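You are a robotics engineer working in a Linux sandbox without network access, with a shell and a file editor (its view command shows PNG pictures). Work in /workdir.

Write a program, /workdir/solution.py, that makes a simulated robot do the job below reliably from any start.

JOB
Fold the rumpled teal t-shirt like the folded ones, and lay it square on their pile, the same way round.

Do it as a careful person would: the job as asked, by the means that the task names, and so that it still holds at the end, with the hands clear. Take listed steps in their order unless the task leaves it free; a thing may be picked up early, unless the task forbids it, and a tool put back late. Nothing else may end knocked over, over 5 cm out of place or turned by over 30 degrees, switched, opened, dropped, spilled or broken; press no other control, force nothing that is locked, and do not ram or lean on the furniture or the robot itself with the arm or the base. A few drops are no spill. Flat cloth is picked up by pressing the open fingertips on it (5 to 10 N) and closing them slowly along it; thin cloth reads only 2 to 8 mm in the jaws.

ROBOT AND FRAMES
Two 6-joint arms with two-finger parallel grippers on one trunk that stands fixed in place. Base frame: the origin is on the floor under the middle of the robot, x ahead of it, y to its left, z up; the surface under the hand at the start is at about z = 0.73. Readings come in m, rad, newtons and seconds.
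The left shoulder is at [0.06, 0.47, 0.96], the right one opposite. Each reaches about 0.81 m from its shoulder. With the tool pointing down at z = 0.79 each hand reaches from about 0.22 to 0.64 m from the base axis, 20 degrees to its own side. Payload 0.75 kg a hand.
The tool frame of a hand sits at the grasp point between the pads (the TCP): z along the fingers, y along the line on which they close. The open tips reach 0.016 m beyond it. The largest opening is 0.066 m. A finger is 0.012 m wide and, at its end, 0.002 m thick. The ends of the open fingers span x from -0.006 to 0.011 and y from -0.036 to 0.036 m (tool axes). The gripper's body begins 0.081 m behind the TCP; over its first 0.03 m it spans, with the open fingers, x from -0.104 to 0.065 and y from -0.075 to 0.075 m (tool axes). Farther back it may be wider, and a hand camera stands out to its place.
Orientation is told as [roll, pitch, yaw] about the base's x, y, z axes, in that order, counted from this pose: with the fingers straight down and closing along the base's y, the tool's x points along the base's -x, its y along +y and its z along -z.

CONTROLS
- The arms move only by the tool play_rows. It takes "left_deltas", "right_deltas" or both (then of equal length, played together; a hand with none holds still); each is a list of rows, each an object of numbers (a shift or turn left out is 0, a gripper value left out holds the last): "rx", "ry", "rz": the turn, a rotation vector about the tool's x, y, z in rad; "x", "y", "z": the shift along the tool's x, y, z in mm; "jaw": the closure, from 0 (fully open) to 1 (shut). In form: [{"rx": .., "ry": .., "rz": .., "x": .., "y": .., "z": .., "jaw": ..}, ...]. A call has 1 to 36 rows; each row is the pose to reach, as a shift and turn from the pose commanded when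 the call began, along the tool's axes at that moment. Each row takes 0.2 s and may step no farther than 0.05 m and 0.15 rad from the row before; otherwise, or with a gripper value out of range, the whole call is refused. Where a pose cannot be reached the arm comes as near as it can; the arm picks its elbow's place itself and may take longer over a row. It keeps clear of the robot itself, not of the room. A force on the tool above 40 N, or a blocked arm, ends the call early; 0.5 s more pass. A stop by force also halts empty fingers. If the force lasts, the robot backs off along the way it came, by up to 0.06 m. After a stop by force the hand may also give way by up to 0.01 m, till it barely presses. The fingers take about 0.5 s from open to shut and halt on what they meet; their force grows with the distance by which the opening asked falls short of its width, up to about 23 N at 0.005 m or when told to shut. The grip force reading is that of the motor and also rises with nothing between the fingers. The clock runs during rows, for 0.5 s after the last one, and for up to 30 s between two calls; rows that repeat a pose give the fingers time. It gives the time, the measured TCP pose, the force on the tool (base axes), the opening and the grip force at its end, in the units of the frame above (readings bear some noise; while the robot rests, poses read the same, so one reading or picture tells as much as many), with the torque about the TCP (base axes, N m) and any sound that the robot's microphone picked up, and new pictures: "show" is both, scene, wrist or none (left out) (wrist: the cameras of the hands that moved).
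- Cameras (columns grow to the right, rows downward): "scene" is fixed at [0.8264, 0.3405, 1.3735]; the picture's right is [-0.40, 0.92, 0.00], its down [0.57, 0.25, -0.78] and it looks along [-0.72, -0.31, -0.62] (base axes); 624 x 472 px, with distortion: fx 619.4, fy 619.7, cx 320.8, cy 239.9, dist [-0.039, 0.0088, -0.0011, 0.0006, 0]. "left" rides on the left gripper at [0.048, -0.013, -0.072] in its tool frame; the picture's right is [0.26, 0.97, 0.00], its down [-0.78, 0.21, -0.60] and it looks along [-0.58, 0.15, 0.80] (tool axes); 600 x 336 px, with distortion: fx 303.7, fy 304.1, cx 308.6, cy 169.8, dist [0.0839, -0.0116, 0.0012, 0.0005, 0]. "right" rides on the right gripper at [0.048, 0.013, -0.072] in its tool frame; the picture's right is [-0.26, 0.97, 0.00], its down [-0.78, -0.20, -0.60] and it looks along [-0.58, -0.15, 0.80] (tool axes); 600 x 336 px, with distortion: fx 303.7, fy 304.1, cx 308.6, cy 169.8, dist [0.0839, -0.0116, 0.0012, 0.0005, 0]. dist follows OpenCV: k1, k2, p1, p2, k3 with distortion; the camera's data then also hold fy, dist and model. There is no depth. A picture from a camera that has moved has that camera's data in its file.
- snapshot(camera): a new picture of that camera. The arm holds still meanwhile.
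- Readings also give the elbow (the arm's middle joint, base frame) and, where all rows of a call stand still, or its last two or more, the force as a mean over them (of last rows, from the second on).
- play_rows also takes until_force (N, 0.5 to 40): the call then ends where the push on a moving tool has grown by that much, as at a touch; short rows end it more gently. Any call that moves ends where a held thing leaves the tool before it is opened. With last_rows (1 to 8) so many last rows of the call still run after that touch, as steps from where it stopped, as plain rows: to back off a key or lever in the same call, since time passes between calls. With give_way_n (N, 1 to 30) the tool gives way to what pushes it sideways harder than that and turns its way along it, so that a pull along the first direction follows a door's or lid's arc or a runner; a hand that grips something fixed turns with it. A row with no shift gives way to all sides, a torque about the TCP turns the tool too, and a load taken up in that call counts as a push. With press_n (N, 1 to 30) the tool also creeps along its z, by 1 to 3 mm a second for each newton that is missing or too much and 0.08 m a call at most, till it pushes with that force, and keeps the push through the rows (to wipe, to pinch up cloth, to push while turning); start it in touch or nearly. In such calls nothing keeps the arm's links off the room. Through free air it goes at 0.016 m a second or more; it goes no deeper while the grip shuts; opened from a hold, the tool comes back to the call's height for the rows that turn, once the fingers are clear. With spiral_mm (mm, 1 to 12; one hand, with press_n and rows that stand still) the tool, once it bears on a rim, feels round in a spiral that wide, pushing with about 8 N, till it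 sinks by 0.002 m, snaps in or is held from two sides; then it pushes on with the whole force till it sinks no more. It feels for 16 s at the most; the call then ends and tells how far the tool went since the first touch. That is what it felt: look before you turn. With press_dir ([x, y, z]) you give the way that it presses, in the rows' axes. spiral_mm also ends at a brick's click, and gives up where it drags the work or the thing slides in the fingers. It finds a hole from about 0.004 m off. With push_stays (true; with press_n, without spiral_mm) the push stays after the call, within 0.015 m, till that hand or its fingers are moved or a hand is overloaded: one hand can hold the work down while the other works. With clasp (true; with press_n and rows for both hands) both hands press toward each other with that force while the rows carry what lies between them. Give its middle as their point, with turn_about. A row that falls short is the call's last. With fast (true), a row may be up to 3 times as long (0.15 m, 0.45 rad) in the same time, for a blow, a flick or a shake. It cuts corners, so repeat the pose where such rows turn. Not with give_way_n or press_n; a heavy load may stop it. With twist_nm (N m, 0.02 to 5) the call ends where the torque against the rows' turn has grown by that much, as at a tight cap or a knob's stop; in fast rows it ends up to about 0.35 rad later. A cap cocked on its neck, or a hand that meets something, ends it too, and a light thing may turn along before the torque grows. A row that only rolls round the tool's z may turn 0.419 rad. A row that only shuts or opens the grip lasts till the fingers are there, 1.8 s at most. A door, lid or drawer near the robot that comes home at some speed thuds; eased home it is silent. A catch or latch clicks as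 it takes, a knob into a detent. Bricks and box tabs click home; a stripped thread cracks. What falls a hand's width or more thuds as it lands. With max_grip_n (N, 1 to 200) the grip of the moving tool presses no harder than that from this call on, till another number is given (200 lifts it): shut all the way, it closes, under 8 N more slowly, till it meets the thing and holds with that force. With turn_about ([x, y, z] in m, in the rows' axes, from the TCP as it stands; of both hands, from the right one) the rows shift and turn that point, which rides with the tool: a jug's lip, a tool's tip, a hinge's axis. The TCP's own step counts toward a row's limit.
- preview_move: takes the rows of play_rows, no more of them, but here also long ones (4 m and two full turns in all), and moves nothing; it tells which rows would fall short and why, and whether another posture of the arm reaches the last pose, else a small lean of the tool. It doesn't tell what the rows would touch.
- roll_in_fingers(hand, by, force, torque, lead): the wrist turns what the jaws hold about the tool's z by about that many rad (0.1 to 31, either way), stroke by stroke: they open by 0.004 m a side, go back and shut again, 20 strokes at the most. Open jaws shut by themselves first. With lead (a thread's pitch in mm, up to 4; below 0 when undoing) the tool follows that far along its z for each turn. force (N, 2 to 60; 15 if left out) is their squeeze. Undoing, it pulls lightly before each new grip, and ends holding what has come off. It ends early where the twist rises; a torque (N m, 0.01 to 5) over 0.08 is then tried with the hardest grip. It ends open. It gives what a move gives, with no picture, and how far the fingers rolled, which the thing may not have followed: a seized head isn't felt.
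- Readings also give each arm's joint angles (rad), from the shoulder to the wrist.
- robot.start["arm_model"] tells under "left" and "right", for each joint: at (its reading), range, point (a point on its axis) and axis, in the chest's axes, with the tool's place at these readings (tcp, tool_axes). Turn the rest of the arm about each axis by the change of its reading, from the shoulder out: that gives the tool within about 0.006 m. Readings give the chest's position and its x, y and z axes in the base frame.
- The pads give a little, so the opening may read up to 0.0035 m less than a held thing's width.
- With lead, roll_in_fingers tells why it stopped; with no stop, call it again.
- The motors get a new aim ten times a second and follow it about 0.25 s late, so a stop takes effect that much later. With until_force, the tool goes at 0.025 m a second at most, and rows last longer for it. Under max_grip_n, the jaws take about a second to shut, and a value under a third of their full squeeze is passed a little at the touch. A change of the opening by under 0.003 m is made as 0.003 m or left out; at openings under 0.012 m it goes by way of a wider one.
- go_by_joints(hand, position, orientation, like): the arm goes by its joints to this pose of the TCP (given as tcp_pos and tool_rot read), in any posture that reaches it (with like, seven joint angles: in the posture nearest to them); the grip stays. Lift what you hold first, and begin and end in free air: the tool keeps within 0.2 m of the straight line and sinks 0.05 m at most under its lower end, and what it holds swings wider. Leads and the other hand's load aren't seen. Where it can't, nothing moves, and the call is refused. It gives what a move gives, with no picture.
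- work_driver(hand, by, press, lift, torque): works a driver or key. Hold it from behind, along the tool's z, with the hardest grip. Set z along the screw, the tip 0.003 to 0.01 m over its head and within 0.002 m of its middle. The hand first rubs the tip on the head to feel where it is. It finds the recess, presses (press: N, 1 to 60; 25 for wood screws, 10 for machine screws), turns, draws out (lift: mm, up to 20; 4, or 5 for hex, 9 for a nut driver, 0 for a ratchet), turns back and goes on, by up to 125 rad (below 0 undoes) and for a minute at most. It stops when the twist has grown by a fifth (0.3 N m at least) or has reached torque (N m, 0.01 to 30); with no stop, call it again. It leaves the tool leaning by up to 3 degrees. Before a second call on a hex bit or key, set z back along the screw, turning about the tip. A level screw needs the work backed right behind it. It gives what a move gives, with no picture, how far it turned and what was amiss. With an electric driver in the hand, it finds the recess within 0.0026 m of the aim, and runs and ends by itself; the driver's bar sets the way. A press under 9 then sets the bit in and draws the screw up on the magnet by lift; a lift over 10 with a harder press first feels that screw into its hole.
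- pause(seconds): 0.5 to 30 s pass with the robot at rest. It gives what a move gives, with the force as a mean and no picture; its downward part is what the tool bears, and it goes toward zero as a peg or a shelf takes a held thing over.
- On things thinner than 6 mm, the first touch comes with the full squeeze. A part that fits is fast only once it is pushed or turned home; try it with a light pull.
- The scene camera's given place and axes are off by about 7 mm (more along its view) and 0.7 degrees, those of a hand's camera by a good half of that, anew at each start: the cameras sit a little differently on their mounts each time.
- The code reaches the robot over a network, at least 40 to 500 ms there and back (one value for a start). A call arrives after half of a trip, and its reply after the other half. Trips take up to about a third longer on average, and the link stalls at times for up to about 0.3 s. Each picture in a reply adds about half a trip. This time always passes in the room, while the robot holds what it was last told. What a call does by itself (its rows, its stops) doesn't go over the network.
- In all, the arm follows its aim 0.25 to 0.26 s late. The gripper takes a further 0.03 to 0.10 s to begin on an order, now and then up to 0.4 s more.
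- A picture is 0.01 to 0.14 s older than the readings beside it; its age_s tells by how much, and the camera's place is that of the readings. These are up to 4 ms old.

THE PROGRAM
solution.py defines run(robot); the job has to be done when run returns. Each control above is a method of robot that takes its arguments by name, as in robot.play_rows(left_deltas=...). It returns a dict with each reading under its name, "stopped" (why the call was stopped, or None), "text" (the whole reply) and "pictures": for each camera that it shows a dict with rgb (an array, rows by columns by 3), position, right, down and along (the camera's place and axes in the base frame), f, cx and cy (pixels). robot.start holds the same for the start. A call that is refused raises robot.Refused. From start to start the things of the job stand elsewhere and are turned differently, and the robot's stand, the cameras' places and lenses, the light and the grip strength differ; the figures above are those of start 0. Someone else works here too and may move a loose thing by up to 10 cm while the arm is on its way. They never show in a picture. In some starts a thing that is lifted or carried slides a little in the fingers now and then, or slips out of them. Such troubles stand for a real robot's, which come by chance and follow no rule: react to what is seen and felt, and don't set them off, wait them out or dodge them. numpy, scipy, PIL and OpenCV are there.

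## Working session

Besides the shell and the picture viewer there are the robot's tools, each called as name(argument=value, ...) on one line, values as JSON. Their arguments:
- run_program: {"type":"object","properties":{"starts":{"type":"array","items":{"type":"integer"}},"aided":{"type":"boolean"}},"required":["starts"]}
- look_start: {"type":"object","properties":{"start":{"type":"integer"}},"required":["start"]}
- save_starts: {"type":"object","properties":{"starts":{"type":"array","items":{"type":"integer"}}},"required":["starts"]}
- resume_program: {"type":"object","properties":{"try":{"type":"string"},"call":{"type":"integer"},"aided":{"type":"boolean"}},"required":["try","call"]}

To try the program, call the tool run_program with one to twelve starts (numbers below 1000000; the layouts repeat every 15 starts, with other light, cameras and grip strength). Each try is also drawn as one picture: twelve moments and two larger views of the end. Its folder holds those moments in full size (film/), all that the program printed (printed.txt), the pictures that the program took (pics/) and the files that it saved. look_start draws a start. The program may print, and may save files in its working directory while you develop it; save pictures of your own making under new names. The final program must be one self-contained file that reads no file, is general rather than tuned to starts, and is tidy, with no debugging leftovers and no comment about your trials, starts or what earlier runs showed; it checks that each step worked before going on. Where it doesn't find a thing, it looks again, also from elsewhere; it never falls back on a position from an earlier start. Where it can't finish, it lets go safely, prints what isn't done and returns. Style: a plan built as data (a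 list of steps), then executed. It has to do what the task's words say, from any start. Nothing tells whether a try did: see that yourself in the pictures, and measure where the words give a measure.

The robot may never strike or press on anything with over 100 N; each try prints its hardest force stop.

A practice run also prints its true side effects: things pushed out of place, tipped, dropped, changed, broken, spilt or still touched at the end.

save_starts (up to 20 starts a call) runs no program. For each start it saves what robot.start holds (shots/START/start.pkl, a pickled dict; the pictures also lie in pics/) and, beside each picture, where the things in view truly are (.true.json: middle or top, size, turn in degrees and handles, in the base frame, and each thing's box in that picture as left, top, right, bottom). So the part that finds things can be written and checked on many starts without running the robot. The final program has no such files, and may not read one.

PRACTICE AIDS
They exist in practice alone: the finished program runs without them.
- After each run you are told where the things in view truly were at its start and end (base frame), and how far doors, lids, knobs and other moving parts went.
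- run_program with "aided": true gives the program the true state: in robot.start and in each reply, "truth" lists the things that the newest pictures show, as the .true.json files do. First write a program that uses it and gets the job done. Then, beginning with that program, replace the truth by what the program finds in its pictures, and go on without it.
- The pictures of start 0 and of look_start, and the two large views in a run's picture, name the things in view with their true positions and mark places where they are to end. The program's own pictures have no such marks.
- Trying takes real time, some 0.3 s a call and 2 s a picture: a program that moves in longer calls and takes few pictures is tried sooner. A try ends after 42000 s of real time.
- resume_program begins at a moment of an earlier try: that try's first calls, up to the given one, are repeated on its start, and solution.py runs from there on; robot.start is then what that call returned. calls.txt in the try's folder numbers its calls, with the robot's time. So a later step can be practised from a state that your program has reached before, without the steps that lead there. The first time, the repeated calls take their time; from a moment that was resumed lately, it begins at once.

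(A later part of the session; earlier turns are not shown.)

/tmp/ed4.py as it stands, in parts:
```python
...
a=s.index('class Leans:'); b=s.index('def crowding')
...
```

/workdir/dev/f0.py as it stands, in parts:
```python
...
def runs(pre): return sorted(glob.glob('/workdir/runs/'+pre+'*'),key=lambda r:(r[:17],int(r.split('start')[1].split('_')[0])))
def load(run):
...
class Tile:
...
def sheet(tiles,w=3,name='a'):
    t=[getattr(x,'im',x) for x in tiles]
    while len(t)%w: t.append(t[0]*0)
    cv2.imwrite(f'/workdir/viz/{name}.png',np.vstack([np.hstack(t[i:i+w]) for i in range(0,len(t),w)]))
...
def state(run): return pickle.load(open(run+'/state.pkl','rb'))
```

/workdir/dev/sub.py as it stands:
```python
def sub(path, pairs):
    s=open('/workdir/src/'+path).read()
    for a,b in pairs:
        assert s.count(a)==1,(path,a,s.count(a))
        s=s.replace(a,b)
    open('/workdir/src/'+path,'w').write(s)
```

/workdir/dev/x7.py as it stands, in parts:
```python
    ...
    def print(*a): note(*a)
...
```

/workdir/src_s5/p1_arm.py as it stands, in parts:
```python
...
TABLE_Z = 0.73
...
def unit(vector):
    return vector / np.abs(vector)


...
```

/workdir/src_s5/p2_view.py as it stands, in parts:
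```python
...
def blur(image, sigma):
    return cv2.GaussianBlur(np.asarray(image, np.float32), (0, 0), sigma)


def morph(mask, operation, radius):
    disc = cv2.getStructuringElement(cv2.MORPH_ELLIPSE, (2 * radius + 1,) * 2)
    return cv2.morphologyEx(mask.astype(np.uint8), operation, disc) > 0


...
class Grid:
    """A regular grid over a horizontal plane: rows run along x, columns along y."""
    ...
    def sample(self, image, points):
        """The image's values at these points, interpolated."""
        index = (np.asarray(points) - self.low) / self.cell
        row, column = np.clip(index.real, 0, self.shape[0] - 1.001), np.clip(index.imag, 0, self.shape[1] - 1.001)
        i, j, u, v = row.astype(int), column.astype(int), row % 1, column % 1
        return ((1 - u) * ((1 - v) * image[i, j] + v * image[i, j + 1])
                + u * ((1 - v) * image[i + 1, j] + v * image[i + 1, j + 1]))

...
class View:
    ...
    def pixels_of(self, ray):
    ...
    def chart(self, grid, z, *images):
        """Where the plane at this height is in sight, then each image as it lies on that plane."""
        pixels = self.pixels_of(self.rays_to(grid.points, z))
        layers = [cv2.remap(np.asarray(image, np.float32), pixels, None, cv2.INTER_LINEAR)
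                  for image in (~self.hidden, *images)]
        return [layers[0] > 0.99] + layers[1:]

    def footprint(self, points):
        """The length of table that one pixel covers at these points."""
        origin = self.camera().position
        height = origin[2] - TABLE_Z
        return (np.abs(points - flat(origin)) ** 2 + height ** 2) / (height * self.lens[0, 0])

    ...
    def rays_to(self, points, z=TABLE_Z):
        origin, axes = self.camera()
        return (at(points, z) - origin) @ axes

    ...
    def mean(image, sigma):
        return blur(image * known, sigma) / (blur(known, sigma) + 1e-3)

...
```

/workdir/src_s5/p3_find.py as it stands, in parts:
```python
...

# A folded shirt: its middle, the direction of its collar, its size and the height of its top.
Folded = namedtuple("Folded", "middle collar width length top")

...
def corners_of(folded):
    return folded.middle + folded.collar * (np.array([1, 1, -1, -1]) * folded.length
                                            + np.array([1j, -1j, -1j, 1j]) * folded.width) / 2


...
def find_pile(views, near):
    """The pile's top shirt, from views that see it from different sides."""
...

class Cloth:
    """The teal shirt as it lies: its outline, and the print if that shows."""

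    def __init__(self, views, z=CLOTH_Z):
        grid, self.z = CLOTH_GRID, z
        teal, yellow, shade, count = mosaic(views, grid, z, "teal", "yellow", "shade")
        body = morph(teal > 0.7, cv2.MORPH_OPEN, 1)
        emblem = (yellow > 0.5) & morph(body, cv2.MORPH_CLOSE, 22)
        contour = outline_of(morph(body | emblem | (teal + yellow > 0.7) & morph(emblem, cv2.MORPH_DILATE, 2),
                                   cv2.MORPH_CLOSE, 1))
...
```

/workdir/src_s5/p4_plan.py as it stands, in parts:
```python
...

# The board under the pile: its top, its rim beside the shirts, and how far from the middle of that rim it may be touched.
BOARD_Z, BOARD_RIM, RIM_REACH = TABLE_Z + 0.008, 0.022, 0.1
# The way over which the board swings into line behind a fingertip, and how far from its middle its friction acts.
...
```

run_program(starts=[107,110,105], aided=true)

```text
start 107: the program ran to its end; ended at 67 s after 20 calls; force stops 0; side effects: none; picture: runs/031_start107/film.png
truly, at the start (base frame, m): small teal t-shirt middle [0.329, -0.015, 0.762], its own corners (two of the hem, then the upper outer ends) [[0.251, -0.007, 0.731], [0.323, -0.011, 0.731], [0.362, -0.121, 0.731], [0.288, 0.07, 0.731]], the middle of its top edge [0.408, -0.051, 0.735], 21% lying open; folded orange t-shirt middle [0.37, -0.51, 0.769], turned -89.0 degrees; folded yellow t-shirt middle [0.38, -0.505, 0.748], turned -91.0 degrees; linen board middle [0.375, -0.505, 0.734], turned -90.0 degrees
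truly, at the end (base frame, m): small teal t-shirt middle [0.329, -0.015, 0.762], its own corners (two of the hem, then the upper outer ends) [[0.251, -0.007, 0.731], [0.323, -0.011, 0.731], [0.362, -0.121, 0.731], [0.288, 0.07, 0.731]], the middle of its top edge [0.408, -0.051, 0.735], 21% lying open; folded orange t-shirt middle [0.374, -0.5, 0.769], turned -100.0 degrees
    pile (0.369-0.507j) 2 b[0.375, -0.505]-90 o[0.37, -0.51]-89
None [ 0.373 -0.463  0.789] [4.0, -7.5, 17.1]
    pile (0.371-0.463j) 2 b[0.375, -0.504]-90 o[0.371, -0.468]-89
None [ 0.378 -0.497  0.788] [-6.6, 11.2, 26.7]
    pile (0.374-0.496j) -10 b[0.376, -0.504]-90 o[0.374, -0.5]-100
{'centre': [0.329, -0.015, 0.762], 'corners': [[0.238, 0.052, 0.734], [0.357, -0.139, 0.738], [0.42, -0.075, 0.732], [0.276, 0.095, 0.733]], 'top_z': 0.841, 'neck': [0.408, -0.051, 0.735]} b[0.376, -0.504]-90 o[0.374, -0.5]-100

start 110: the program ran to its end; ended at 65 s after 21 calls; force stops 0; side effects: none; picture: runs/031_start110/film.png
truly, at the start (base frame, m): small teal t-shirt middle [0.391, 0.019, 0.762], its own corners (two of the hem, then the upper outer ends) [[0.316, -0.006, 0.731], [0.384, 0.02, 0.731], [0.465, -0.064, 0.731], [0.319, 0.079, 0.731]], the middle of its top edge [0.478, 0.018, 0.735], 21% lying open; folded orange t-shirt middle [0.378, -0.513, 0.769], turned -88.0 degrees; folded yellow t-shirt middle [0.388, -0.508, 0.748], turned -91.0 degrees; linen board middle [0.383, -0.508, 0.734], turned -89.0 degrees
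truly, at the end (base frame, m): small teal t-shirt middle [0.391, 0.019, 0.762], its own corners (two of the hem, then the upper outer ends) [[0.316, -0.006, 0.731], [0.384, 0.02, 0.731], [0.465, -0.064, 0.731], [0.319, 0.079, 0.731]], the middle of its top edge [0.478, 0.018, 0.735], 21% lying open; folded orange t-shirt middle [0.383, -0.502, 0.769], turned -100.0 degrees; folded yellow t-shirt middle [0.393, -0.505, 0.748], turned -102.0 degrees; linen board middle [0.384, -0.509, 0.734], turned -89.0 degrees
    pile (0.385-0.512j) 2 b[0.383, -0.508]-89 o[0.378, -0.513]-88
None [ 0.388 -0.47   0.789] [7.7, -8.9, 16.7]
    pile (0.385-0.469j) 2 b[0.383, -0.507]-89 o[0.379, -0.47]-88
None [ 0.393 -0.502  0.789] [-5.1, 10.4, 23.8]
    pile (0.39-0.5j) -10 b[0.384, -0.509]-89 o[0.383, -0.502]-100
{'centre': [0.391, 0.019, 0.762], 'corners': [[0.281, 0.042, 0.734], [0.468, -0.083, 0.738], [0.499, 0.002, 0.732], [0.297, 0.097, 0.733]], 'top_z': 0.841, 'neck': [0.478, 0.018, 0.735]} b[0.384, -0.509]-89 o[0.383, -0.502]-100

start 105: the program ran to its end; ended at 65 s after 20 calls; force stops 0; side effects: none; picture: runs/031_start105/film.png
truly, at the start (base frame, m): small teal t-shirt middle [0.417, 0.136, 0.762], its own corners (two of the hem, then the upper outer ends) [[0.346, 0.1, 0.731], [0.409, 0.137, 0.731], [0.502, 0.066, 0.731], [0.335, 0.184, 0.731]], the middle of its top edge [0.503, 0.15, 0.735], 20% lying open
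truly, at the end (base frame, m): small teal t-shirt middle [0.417, 0.136, 0.762], its own corners (two of the hem, then the upper outer ends) [[0.346, 0.1, 0.731], [0.409, 0.137, 0.731], [0.502, 0.066, 0.731], [0.335, 0.184, 0.731]], the middle of its top edge [0.503, 0.15, 0.735], 20% lying open; folded orange t-shirt middle [0.769, -0.238, 0.769], turned -41.0 degrees; folded yellow t-shirt middle [0.773, -0.225, 0.748], turned -43.0 degrees; linen board middle [0.772, -0.23, 0.734], turned -42.0 degrees
    pile (0.765-0.241j) 50 b[0.772, -0.23]-42 o[0.772, -0.237]-40
None [ 0.716 -0.225  0.796] [-4.9, -1.5, 10.5]
    pile (0.762-0.242j) 50 b[0.772, -0.23]-42 o[0.77, -0.238]-41
None [ 0.739 -0.273  0.806] [-8.9, -3.5, 9.3]
    pile (0.762-0.242j) 50 b[0.772, -0.23]-42 o[0.769, -0.238]-41
{'centre': [0.417, 0.136, 0.762], 'corners': [[0.304, 0.142, 0.734], [0.508, 0.048, 0.738], [0.526, 0.136, 0.732], [0.312, 0.198, 0.733]], 'top_z': 0.841, 'neck': [0.503, 0.15, 0.735]} b[0.772, -0.23]-42 o[0.769, -0.238]-41
```

```bash
cd /workdir; cat > dev/i0.py <<'E'
# collect sets of close views of the pile with the board's truth
exec(open('/workdir/dev/f0.py').read())
import itertools
def sets(pre):
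    for r in runs(pre):
        if not (os.path.exists(r+'/log.pkl') and os.path.exists(r+'/state.pkl')): continue
        log,arms,views=load(r)
        for key,grp in itertools.groupby(range(len(log)),lambda i:log[i].get('tag')):
            idx=[i for i in grp if log[i].get('pictures')]
            if key!='pile' or len(idx)<3: continue
            for idx in ([idx] if len(idx)%3 else [idx[k:k+3] for k in range(0,len(idx),3)]):
                tr={t['name']:t for i in idx for t in log[i].get('truth',[])}
                if 'linen board' not in tr: continue
                g=lambda t:Folded(complex(*t['centre'][:2]),1j*np.exp(1j*np.radians(t['yaw'])),0.21,0.25,0.738)
                yield r[-12:],idx[0],views(*idx),g(tr['linen board']),g(tr['folded orange t-shirt']) if 'folded orange t-shirt' in tr else None,tr
E
cat > dev/i1.py <<'E'
exec(open('/workdir/dev/i0.py').read())
seenr=set()
for pre in ('011','012','013','014','015','016','017','018','019','02','03'):
  for r,i,V,b,o,tr in sets(pre):
    if r[-3:] in seenr: continue
    seenr.add(r[-3:])
    out=[]
    for v in V[:3]:
        s=np.linspace(-0.11,0.11,40); row=[]
        for img in (v.shade,v.blueness):
            f=lambda y:cv2.remap(np.asarray(img,np.float32),v.pixels_of(v.rays_to((b.middle+b.collar*(s+1j*y))[None],0.738)),None,cv2.INTER_LINEAR)[0]
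            row+= [np.median(f(0.101)-f(0.115))]
        out.append(np.round(row,2))
    print(r,i,tr['linen board'].get('size'),*out)
E
timeout 550 python dev/i1.py
```

```text
017_start113 9 [0.21, 0.25, 0.008] [0.23 0.04] [-0.02  0.02] [0.22 0.18]
023_start106 44 [0.21, 0.25, 0.008] [0.02 0.13] [-0.04 -0.01] [0.17 0.04]
023_start111 33 [0.21, 0.25, 0.008] [-0.04  0.  ] [-0.04  0.03] [0.22 0.12]
023_start115 33 [0.21, 0.25, 0.008] [0.16 0.09] [-0.02  0.02] [0.26 0.13]
030_start105 45 [0.21, 0.25, 0.008] [0.22 0.12] [0.25 0.06] [0.29 0.13]
030_start107 34 [0.21, 0.25, 0.008] [-0.09  0.07] [0.22 0.11] [-0.04 -0.02]
030_start109 33 [0.21, 0.25, 0.008] [0.29 0.09] [0.25 0.1 ] [0.26 0.11]
030_start110 34 [0.21, 0.25, 0.008] [0.22 0.07] [-0.   -0.01] [0.19 0.02]
```

```bash
cd /workdir; ls shots | tr '\n' ' '; cat > dev/i2.py <<'E'
import glob,json,cv2,numpy as np
T=[]
for d in sorted(glob.glob('/workdir/shots/*'),key=lambda d:int(d.split('/')[-1])):
    for f in glob.glob(d+'/pics/*scene.true.json'):
        J=json.load(open(f)); J=J if isinstance(J,list) else J.get('things',J)
        b=[t for t in J if 'board' in t['name']]
        if not b: continue
        l,t,r,bo=map(int,b[0]['box']); im=cv2.copyMakeBorder(cv2.imread(f.replace('.true.json','.png')),100,100,100,100,0)
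        cx,cy=(l+r)//2+100,(t+bo)//2+100; h=max(r-l,bo-t)//2+25
        c=cv2.resize(im[max(cy-h,0):cy+h,max(cx-h,0):cx+h],(240,240)); cv2.putText(c,d.split('/')[-1],(5,18),0,0.6,(255,255,255),2); T.append(c)
while len(T)%8: T.append(T[0]*0)
cv2.imwrite('/workdir/viz/a.png',np.vstack([np.hstack(T[i:i+8]) for i in range(0,len(T),8)]))
E
python dev/i2.py
```

```text
0 1 10 11 12 13 14 2 3 4 5 6 7 8 9 Traceback (most recent call last):
  File "/workdir/dev/i2.py", line 8, in <module>
    l,t,r,bo=map(int,b[0]['box']); im=cv2.copyMakeBorder(cv2.imread(f.replace('.true.json','.png')),100,100,100,100,0)
                     ~~~~^^^^^^^
KeyError: 'box'
```

```bash
cd /workdir; python -c "
import json,glob
f=glob.glob('shots/0/pics/*scene.true.json')[0]; print(open(f).read()[:1500])"
```

```text
{"time_s": 0.0, "things": [{"name": "small teal t-shirt", "centre": [0.417, 0.136, 0.762], "corners": [[0.304, 0.142, 0.734], [0.508, 0.048, 0.738], [0.526, 0.136, 0.732], [0.312, 0.198, 0.733]], "top_z": 0.841, "own_corners": [[0.346, 0.1, 0.731], [0.409, 0.137, 0.731], [0.502, 0.066, 0.731], [0.335, 0.184, 0.731]], "lies_open": 0.2, "neck": [0.503, 0.15, 0.735], "box": [201, 333, 382, 486]}, {"name": "coffee mill", "centre": [0.721, 0.537, 0.982], "size": [0.15, 0.15, 0.165], "yaw": 45.0, "tilt": 0, "foot_top_z": [0.9, 1.065]}]}
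```

```bash
cd /workdir; cat > dev/i2.py <<'E'
exec(open('/workdir/dev/f0.py').read())
T=[]; done=set()
for r in runs('0')[::-1]:
    s=int(r.split('start')[1].split('_')[0])
    if s in done or not os.path.exists(r+'/log.pkl') or not os.path.exists(r+'/state.pkl') or r[-12:-9] not in ('011','010','009','008'): continue
    log,arms,views=load(r)
    idx=[i for i,o in enumerate(log) if o.get('pictures') and any('board' in t['name'] for t in o.get('truth',[]))]
    if not idx: continue
    t=[t for t in log[idx[-1]]['truth'] if 'board' in t['name']][0]; c=complex(*t['centre'][:2])
    best=sorted((v for i in idx if i for v in views(i)),key=lambda v:v.footprint(c)+(0 if v.chart(Grid(c-.02-.02j,c+.02+.02j,.01),.738)[0].all() else 1))[:2]
    done.add(s); print(r[-12:],[o.get('tag') for o in log[::6]],c)
    for v in best: v.hidden&=False; T.append(Tile([v],c,0.19,0.738,240,str(s)))
sheet(T,8)
E
timeout 550 python dev/i2.py
```

```text
011_start116 ['start', '', ''] (0.448-0.31j)
011_start115 ['start', '', ''] (0.484-0.407j)
011_start114 ['start', '', ''] (0.38-0.505j)
011_start113 ['start', '', ''] (0.375-0.305j)
011_start112 ['start', '', '', ''] (0.781-0.368j)
011_start111 ['start', '', ''] (0.386-0.507j)
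011_start110 ['start', '', ''] (0.383-0.508j)
011_start109 ['start', '', ''] (0.794-0.349j)
011_start108 ['start', '', ''] (0.414-0.513j)
011_start107 ['start', '', ''] (0.375-0.505j)
011_start106 ['start', '', ''] (0.426-0.357j)
011_start105 ['start', '', ''] (0.772-0.23j)
```

View /workdir/viz/a.png

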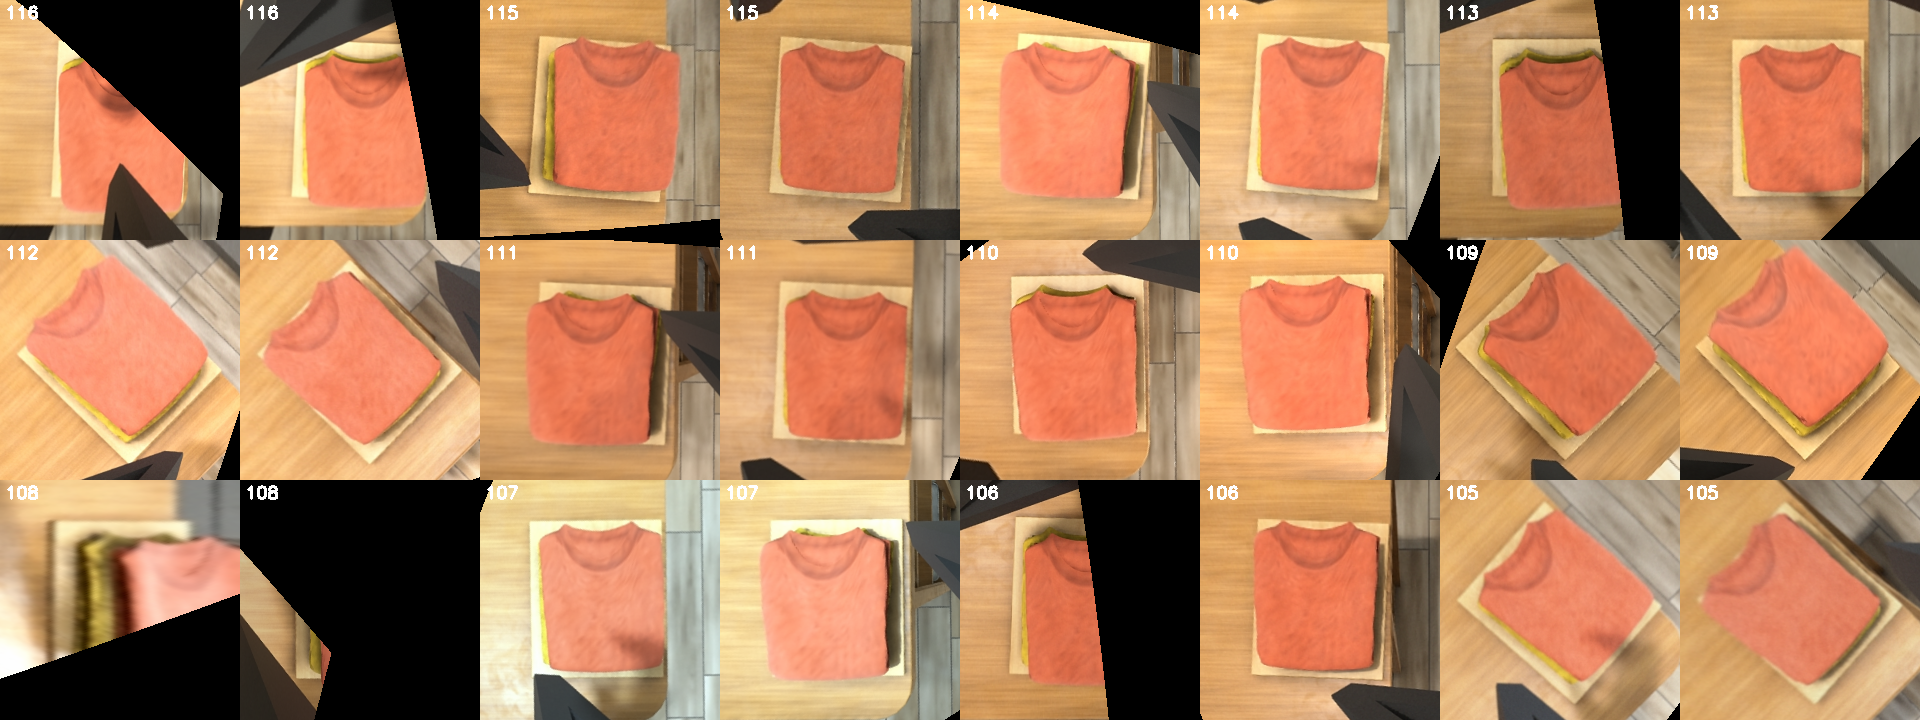

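```bash
cd /workdir; cat > /tmp/e.py <<'E'
exec(open('/workdir/dev/sub.py').read())
sub('p3_find.py',[('''# A folded shirt: its middle, the direction of its collar, its size and the height of its top.
''','''# The board under the pile.
BOARD_WIDTH, BOARD_LENGTH, BOARD_Z = 0.21, 0.25, TABLE_Z + 0.008

# A folded shirt, or the board under it: its middle, the direction of its collar, its size and the height of its top.
'''),
('''class Cloth:
''','''def find_board(views, pile):
    """The board under a pile, by the edges of its paler wood; None unless a side and an end show."""
    grid = Grid(pile.middle - 0.24 - 0.24j, pile.middle + 0.24 + 0.24j, 0.002)
    rises, count = 0, 0
    for view in views:
        seen, pale, cloth = view.chart(grid, BOARD_Z, view.shade + view.blueness, view.orange | view.teal)
        bare = morph(seen & (cloth < 0.5), cv2.MORPH_ERODE, 1)
        down, across = np.gradient(blur(pale, 0.8))
        rises, count = rises + bare * (down + 1j * across) / np.hypot(np.hypot(down, across), 0.04), count + bare
    rises = rises / (count + 0.5)
    corners = corners_of(Folded(0, 1, BOARD_WIDTH, BOARD_LENGTH, BOARD_Z))
    edges, inwards = np.linspace(corners, np.roll(corners, 1), 32)[1:-1], 1j * unit(np.roll(corners, 1) - corners)
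    middles = Grid(pile.middle - 0.056 - 0.056j, pile.middle + 0.056 + 0.056j, 0.002).points.ravel()
    fits = []
    for collar in pile.collar * np.exp(1j * np.radians(np.arange(-20, 21))):
        support = (grid.sample(rises, middles[:, None, None] + collar * edges) / (collar * inwards)).real.mean(1)
        best = np.argmax(support.sum(1))
        fits.append((support[best], Folded(middles[best], collar, BOARD_WIDTH, BOARD_LENGTH, BOARD_Z)))
    support, board = max(fits, key=lambda fit: fit[0].sum())
    find_board.support = support
    return board if min(support[::2].max(), support[1::2].max()) > 0.2 else None


class Cloth:
''')])
sub('p4_plan.py',[('''# The board under the pile: its top, its rim beside the shirts, and how far from the middle of that rim it may be touched.
BOARD_Z, BOARD_RIM, RIM_REACH = TABLE_Z + 0.008, 0.022, 0.1''','''# The board under the pile: its rim beside the shirts, and how far from the middle of that rim it may be touched.
BOARD_RIM, RIM_REACH = 0.022, 0.1''')])
E
cat dev/sub.py; python /tmp/e.py; cat > dev/i3.py <<'E'
exec(open('/workdir/dev/i0.py').read())
for pre in sys.argv[1:]:
  for r,i,V,b,o,tr in sets(pre):
    t=time.time(); near=(o or b)
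    B=find_board(V,near); s=find_board.support
    P=find_pile(V,near.middle) if o else None
    f=lambda A,T:'%5.1f %5.1f %5.1f'%(((A.middle-T.middle)/T.collar).real*1e3,((A.middle-T.middle)/T.collar).imag*1e3,np.degrees(np.angle(A.collar/T.collar))) if A else 'none'
    print(r,i,'board',f(B,b),np.round(s,2),'pile',f(P,o),'%.1fs'%(time.time()-t),flush=True)
E
timeout 570 python dev/i3.py 017 023 030 031
```

```text
def sub(path, pairs):
    s=open('/workdir/src/'+path).read()
    for a,b in pairs:
        assert s.count(a)==1,(path,a,s.count(a))
        s=s.replace(a,b)
    open('/workdir/src/'+path,'w').write(s)
017_start113 9 board   1.9   1.1   0.0 [0.71 0.75 0.71 0.72] pile   0.4   0.8   0.0 1.7s
023_start106 44 board   3.0  -0.9   0.0 [0.63 0.75 0.52 0.72] pile  -0.2  -0.5   0.5 1.4s
023_start106 52 board   3.0   0.2   0.0 [0.71 0.74 0.67 0.73] pile  -0.1   1.1  -0.5 1.9s
023_start106 60 board   3.0   0.2   0.0 [0.73 0.51 0.62 0.73] pile   0.2   3.1  -0.5 1.8s
023_start106 78 board   1.0   0.1   0.0 [0.73 0.63 0.27 0.12] pile none 1.9s
023_start106 86 board   2.0  -0.1   1.0 [0.72 0.72 0.16 0.  ] pile none 1.7s
023_start106 94 board   2.0   0.0   1.0 [0.64 0.75 0.35 0.05] pile none 1.4s
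023_start111 33 board  -6.9  -4.2   0.0 [0.67 0.77 0.61 0.61] pile  -9.2  -5.4   0.0 1.7s
023_start111 41 board  -4.5  -5.4  -1.0 [0.65 0.74 0.63 0.63] pile  -7.3  -4.6   0.5 1.6s
023_start111 49 board  -3.4  -6.4   0.0 [0.62 0.77 0.1  0.7 ] pile  -6.7  -5.1   0.5 1.5s
023_start111 57 board  -2.5  -5.3  -1.0 [ 0.7   0.77 -0.25  0.65] pile  -5.9  -4.3   0.5 1.5s
023_start115 33 board   1.1  -1.9   0.0 [0.73 0.76 0.72 0.76] pile  -3.1  -2.5   0.5 1.5s
023_start115 41 board   0.1  -1.0  -0.0 [0.77 0.75 0.7  0.68] pile  -1.4  -0.8  -0.0 1.4s
023_start115 49 board   1.1  -0.8   0.0 [0.78 0.79 0.73 0.72] pile  -2.3  -1.5   0.5 1.4s
023_start115 57 board   1.3  -1.8  -0.0 [0.69 0.81 0.73 0.62] pile  -1.1   0.4  -0.5 1.4s
023_start115 75 board   1.3  -1.8   1.0 [0.74 0.74 0.16 0.35] pile none 1.6s
023_start115 83 board  -1.0  -2.0   0.0 [0.72 0.68 0.56 0.43] pile none 1.7s
023_start115 91 board  -0.2  -2.0   0.0 [0.73 0.74 0.53 0.58] pile none 1.4s
023_start115 99 board   0.4  -3.1   1.0 [0.74 0.73 0.3  0.37] pile none 1.6s
030_start105 45 board  -1.9   3.6   0.0 [0.81 0.64 0.58 0.77] pile  -6.9   3.5  -0.0 1.9s
030_start105 53 board  -3.4   2.4   0.0 [0.78 0.67 0.31 0.75] pile  -7.7   3.3   0.5 2.1s
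030_start105 61 board  -3.9   3.3   0.0 [0.82 0.28 0.06 0.8 ] pile none 2.3s
030_start105 69 board  -3.8   3.4   0.0 [0.82 0.52 0.02 0.7 ] pile  -7.0   3.2  -0.5 2.0s
030_start105 77 board  -3.1   4.1   0.0 [0.79 0.69 0.07 0.62] pile  -7.2   2.9   1.0 2.0s
030_start105 85 board   0.6   5.1  -0.0 [0.79 0.72 0.07 0.8 ] pile  -2.1   4.0   0.5 1.9s
030_start105 93 board   2.1   3.6   0.0 [0.79 0.76 0.04 0.78] pile  -1.0   3.9  -0.0 2.6s
030_start105 101 board   1.2   3.8   0.0 [0.51 0.76 0.04 0.55] pile  -0.0   3.9   1.0 1.7s
030_start107 34 board   1.0   5.0   1.0 [0.59 0.8  0.48 0.41] pile   0.3   2.2   1.5 1.3s
030_start107 42 board   3.0   4.0   1.0 [ 0.71  0.64 -0.02  0.64] pile  -0.1   3.7   1.5 1.8s
030_start107 50 board   3.0   4.0   2.0 [0.68 0.62 0.13 0.4 ] pile   0.8   4.0   1.5 1.7s
030_start107 58 board   3.0   5.0   1.0 [0.71 0.63 0.09 0.45] pile   1.3   4.7   0.5 1.3s
030_start107 66 board   3.0   5.0   1.0 [ 0.69  0.64 -0.09  0.66] pile   1.0   3.8   1.5 1.7s
030_start107 74 board   1.1   4.0  -0.0 [0.73 0.62 0.05 0.51] pile   0.9   4.8   1.0 1.6s
030_start107 82 board   1.1   5.0   1.0 [0.73 0.62 0.07 0.55] pile   1.1   4.4   1.0 1.5s
030_start107 90 board   1.1   4.0   1.0 [0.73 0.62 0.05 0.54] pile   1.3   4.7   1.5 1.5s
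030_start107 98 board   1.1   4.0   1.0 [0.74 0.62 0.06 0.57] pile   1.4   4.3   0.5 1.6s
030_start107 106 board   2.1   3.0   1.0 [0.71 0.62 0.04 0.59] pile   1.2   4.7   1.0 1.4s
030_start107 114 board   2.1   3.0   1.0 [ 0.72  0.63 -0.05  0.66] pile   0.6   4.6   0.5 1.6s
030_start107 120 board   2.1   3.0  -0.0 [0.76 0.71 0.18 0.72] pile  -0.7   1.8   1.0 1.6s
030_start107 128 board   2.1   4.0   1.0 [0.73 0.62 0.02 0.62] pile   1.1   3.7   1.0 1.5s
030_start107 136 board   2.1   5.0   1.0 [0.72 0.62 0.01 0.65] pile   1.6   3.5   1.5 1.6s
030_start107 144 board   3.1   3.9   1.0 [0.75 0.61 0.02 0.6 ] pile   0.8   4.7   1.5 1.4s
030_start107 152 board   3.1   3.9   1.0 [0.74 0.61 0.   0.6 ] pile   0.9   4.0   1.0 1.6s
030_start107 160 board   3.1   3.9   1.0 [ 0.74  0.62 -0.02  0.69] pile   1.5   3.6   1.5 1.7s
030_start107 168 board   3.1   3.9   1.0 [ 0.69  0.57 -0.06  0.71] pile   1.1   4.3   1.5 1.7s
030_start107 176 board   2.1   5.0   1.0 [ 0.74  0.63 -0.04  0.71] pile   1.2   4.8   1.0 1.5s
030_start107 184 board   2.1   3.0   1.0 [ 0.67  0.57 -0.03  0.69] pile   0.6   4.2   2.0 1.7s
030_start107 192 board  -0.1   3.2  -0.0 [ 0.61  0.66 -0.02  0.47] pile  -1.8   1.9   2.0 1.5s
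030_start107 200 board   0.9   3.5   1.0 [0.79 0.72 0.09 0.51] pile  -1.1   3.0   1.5 1.7s
030_start109 33 board   4.2   0.1   0.0 [0.82 0.71 0.53 0.81] pile   1.6  -2.5   1.0 2.3s
030_start109 41 board   5.0  -0.1   0.0 [0.79 0.68 0.58 0.78] pile   1.1  -0.7   1.0 1.8s
030_start109 49 board   4.1  -0.1   1.0 [ 0.79  0.64 -0.02  0.45] pile  -1.1   0.4   1.0 1.9s
030_start109 57 board   1.7   2.3   1.0 [0.76 0.74 0.09 0.63] pile  -0.0   1.6   0.5 1.7s
030_start109 89 board   0.7   2.7   0.0 [0.82 0.61 0.12 0.78] pile  -0.1   4.0  -0.5 1.8s
030_start110 34 board   7.0   0.9   0.0 [0.75 0.79 0.28 0.58] pile   6.9   0.7   0.5 1.9s
030_start110 42 board   5.2   5.1   0.0 [ 0.77  0.85  0.69 -0.09] pile   6.4   5.3   1.5 1.9s
030_start110 52 board   5.7   4.0   0.0 [0.76 0.74 0.75 0.74] pile   1.7   5.5   1.0 1.4s
030_start110 62 board   4.6   6.8   0.0 [0.75 0.71 0.07 0.75] pile   3.3   7.6  -0.5 1.6s
030_start110 72 board   5.9   5.5  -0.0 [0.8  0.68 0.13 0.56] pile   3.8   4.7   2.0 1.5s
030_start110 82 board   3.6   6.1   0.0 [0.83 0.49 0.11 0.79] pile   3.1   7.8  -1.0 1.7s
030_start113 33 board   3.0   1.0   0.0 [0.61 0.8  0.75 0.6 ] pile   0.3   1.2   1.0 1.8s
030_start113 43 board   2.0   0.1   0.0 [0.65 0.82 0.12 0.35] pile   1.0   0.5   0.5 1.4s
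030_start113 53 board   2.9   1.2   0.0 [0.78 0.76 0.26 0.6 ] pile   1.2  -0.5   1.0 1.6s
030_start113 63 board   1.9   2.1   0.0 [0.67 0.79 0.19 0.62] pile   0.7  -0.3   1.0 1.9s
030_start113 73 board   2.9   1.2   0.0 [0.71 0.75 0.21 0.69] pile   0.8  -0.1  -0.0 1.8s
030_start113 83 board   1.9   2.1   0.0 [0.78 0.72 0.23 0.7 ] pile   1.2   0.6   1.0 1.8s
030_start113 91 board   2.7   1.7   0.0 [0.7  0.77 0.15 0.7 ] pile   2.4   0.7   1.5 1.6s
030_start113 101 board   2.2   2.3   1.0 [0.8  0.67 0.22 0.71] pile  -0.2   2.5  -0.0 2.0s
030_start115 33 board   1.1  -1.9   0.0 [0.74 0.78 0.71 0.76] pile  -2.8  -2.5   0.0 2.3s
030_start115 41 board   1.1  -0.8  -0.0 [0.78 0.79 0.59 0.71] pile  -1.0  -0.6  -0.5 1.7s
030_start115 51 board   2.0  -1.0   0.0 [0.76 0.8  0.44 0.57] pile   0.2   0.7  -0.0 1.7s
030_start115 79 board   0.8   0.6  -1.0 [0.49 0.78 0.27 0.42] pile none 1.9s
030_start115 89 board   2.5  -2.6   0.0 [0.71 0.68 0.27 0.34] pile none 2.2s
030_start115 97 board   0.2  -1.0   0.0 [0.69 0.73 0.26 0.5 ] pile none 1.6s
031_start105 2 board  -1.9   3.6   1.0 [0.79 0.68 0.63 0.72] pile  -7.3   2.9  -0.0 2.0s
031_start105 10 board  -4.0   4.5   1.0 [0.79 0.73 0.64 0.75] pile  -7.8   3.4   0.5 1.6s
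031_start105 18 board  -3.3   3.7   1.0 [0.78 0.7  0.63 0.76] pile  -7.2   2.3   1.0 1.5s
031_start107 2 board   3.0   3.0   1.0 [0.66 0.72 0.49 0.58] pile  -0.9   2.3   1.5 1.5s
031_start107 10 board   0.0   4.0   1.0 [0.04 0.76 0.8  0.42] pile  -0.1   4.1   1.5 1.6s
031_start107 18 board   2.0   4.0   1.0 [0.29 0.67 0.6  0.65] pile  -1.0   4.0   0.5 1.5s
031_start110 2 board   9.0   0.8   0.0 [0.75 0.78 0.33 0.59] pile   6.9   1.1   0.5 1.4s
031_start110 10 board  10.0   0.8   0.0 [0.05 0.75 0.78 0.72] pile   6.3   0.6   0.5 1.6s
031_start110 19 board   9.1   2.8  -0.0 [0.27 0.6  0.46 0.66] pile   6.8   2.8   0.5 1.3s
```

```bash
cd /workdir; cat dev/g1.sh; cat dev/g1.py
```

```text
cd /workdir
(OUT=a python dev/g1.py $1 $2 $3 $4 > /tmp/a.txt 2>&1 &  OUT=b python dev/g1.py $5 $6 $7 $8 > /tmp/b.txt 2>&1; wait); cat /tmp/a.txt /tmp/b.txt | grep -v "^   BAD" | cut -c1-300; python -c "
import cv2,numpy as np
cv2.imwrite('/workdir/viz/a.png',np.vstack([cv2.imread('/workdir/viz/a.png'),cv2.imread('/workdir/viz/b.png')]))"
# synthetic pipeline through the planner
exec(open('/workdir/dev/f0.py').read())
sys.path.insert(0,'/workdir/dev'); from dry import Fake
def synth(poly,emblem=None,z=0.735):
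    c=Cloth.__new__(Cloth); g=CLOTH_GRID; i=(np.array(poly)-g.low)/g.cell
    m=cv2.fillPoly(np.zeros(g.shape,np.uint8),[np.round(np.stack([i.imag,i.real],1)).astype(np.int32)],1)>0
    c.mask=m; c.area=m.sum()*4e-6; c.whole=True; c.middle=g.points[m].mean(); c.depth=g.depth(m); c.outline=evenly(g.place_of(outline_of(m))); c.emblem=emblem; c.z=z
    return c
Cloth.has_moved=lambda s,v:False
def shirt(hem,way,cut=0):
    h=np.array([cut+0.159j,0.29+0.159j,0.27+0.21j,0.34+0.24j,0.395+0.15j,0.43+0.055j,0.42])-cut
    return hem+way*np.r_[h,h.conj()[::-1]]
T=[]; FS=first_slide
R=[r for r in runs('011') if len(sys.argv)<2 or r[-3:] in sys.argv[1:]]
for r in R:
    log,arms,views=load(r); S=state(r); V=views(4,5,6)
    f=Fake(globals(),log[0]); job=Job(f); job.table=S['table']; job.pile=job.home=Folded(*S['pile']); job.views_from(OVERVIEWS[-1:])
    for a in job.arms: a.walls=far_edges(job.table)
    job.cloth=Cloth(V,0.75)
    t=Tile(V,0.52-0.08j,0.52,0.73,380,r[-3:]); t.line(ROOM_GRID.place_of(outline_of(job.room()>0)),(255,255,255),True)
    M=[]; P=job.perform
    def perform(move,*a,**k): M.append(move); print('  %.1f+%.0f'%(move.effort,move.drawback),'(%.0fs)'%(time.time()-t0),end=''); P(move._replace(effort=0),*a,**k); job.views_from(OVERVIEWS)
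    job.perform=perform; print(r[-3:],'eff %.1f'%job.pinch_effort(*job.cloth.tips(0.024),LOOSE),end='')
    def frame():
        h,p=M[-1].holds[-1],M[-1].holds[-2]; return h.middle,unit(p.middle-h.middle),h.line
    def setf(hem,way,cut=0,col=(0,0,255)):
        p=shirt(hem,way,cut); job.cloth=synth(p,hem+way*(0.284-cut)); t.line(p,col,True); return Front(job.cloth,hem+way*(0.43-cut),way)
    if not job.is_at_hand():
        t0=time.time(); tips=job.cloth.tips(0.024); job.fetch(); a,b=M[-1].holds[0].middle,M[-1].holds[-1].middle; t.line([a,b],(0,255,255)); o=max(tips,key=lambda p:abs(p-a))
        if abs(o-b)>0.44: o=b+0.44*unit(o-b)
        job.cloth=synth([b,(o+b)/2+0.2j*(o-b),o,(o+b)/2-0.2j*(o-b)])
    t0=time.time(); job.shake_out(); m,a,l=frame(); t.line(m+a*np.array([0.22j,-0.22j,0.25-0.16j,0.25+0.16j]),(0,0,0),True)
    job.hem=m+a*np.array([0.25-0.159j,0.25+0.159j]); job.cloth.emblem=None
    t0=time.time(); job.lay_flat(); m,a,l=frame(); job.front=setf(m,a)
    t0=time.time(); job.halve(); m,a,l=frame(); job.half=setf(m-0.02*a,a,0.2,(0,255,0)); t.dot([flat(tip_of(x,M[-1].holds[-1])) for x in job.arms],(0,255,0))
    last=[None]; rnd=np.random.default_rng(1)
    def first_slide(*a):
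        t1=time.time(); o=FS(*a)
        if o is None: return o
        p,e=o; last[0]=e._replace(middle=e.middle+0.004*complex(*rnd.normal(size=2)),collar=e.collar*np.exp(0.04j*rnd.normal())); t.line(p,(255,0,255) if job.on_pile else (255,255,0))
        mv=cheapest(poking(x,p,-1j*np.array([job.pile.collar,e.collar])) for x in job.arms)
        print(' [%s%.0f %.2f,%.2f %.0f]'%(next(iter(mv.poses[0])).name[0],mv.effort,e.middle.real,e.middle.imag,np.degrees(np.angle(e.collar))),end=''); return o
    job.measure_pile=lambda near: (setattr(job,'pile',last[0] or job.pile),job.views_from(OVERVIEWS[-1:])); print('\n    ',end='')
    job.draw_pile(); st=job.pile; t.line(box(st),(0,128,255),True); t.line([st.middle,st.middle+0.1*st.collar],(0,128,255))
    print(' clear %.3f'%beyond(st,job.cloth.outline).min(),end='')
    t0=time.time(); job.stack()
    for arm,col in zip(job.arms,((255,0,0),(0,0,255))): t.dot([flat(tip_of(arm,M[-1].holds[k])) for k in (0,-1)],col)
    h=M[-1].holds[-1]; side=int(np.sign(((h.middle-st.middle)/st.collar).imag)); job.loose_side=lambda: -side
    job.cloth=synth(shirt(st.middle+st.collar*(-0.116+0.033j*side),st.collar,0.2),st.middle+st.collar*(-0.03+0.033j*side)); job.on_pile=True; t0=time.time(); job.tuck()
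    print('\n    ',end=''); job.return_pile(); print('  bad',f.bad,'t',round(f.t),'mem',__import__('resource').getrusage(0).ru_maxrss//1024,flush=True); T.append(t)
sheet(T,4,os.environ.get('OUT','a'))
```

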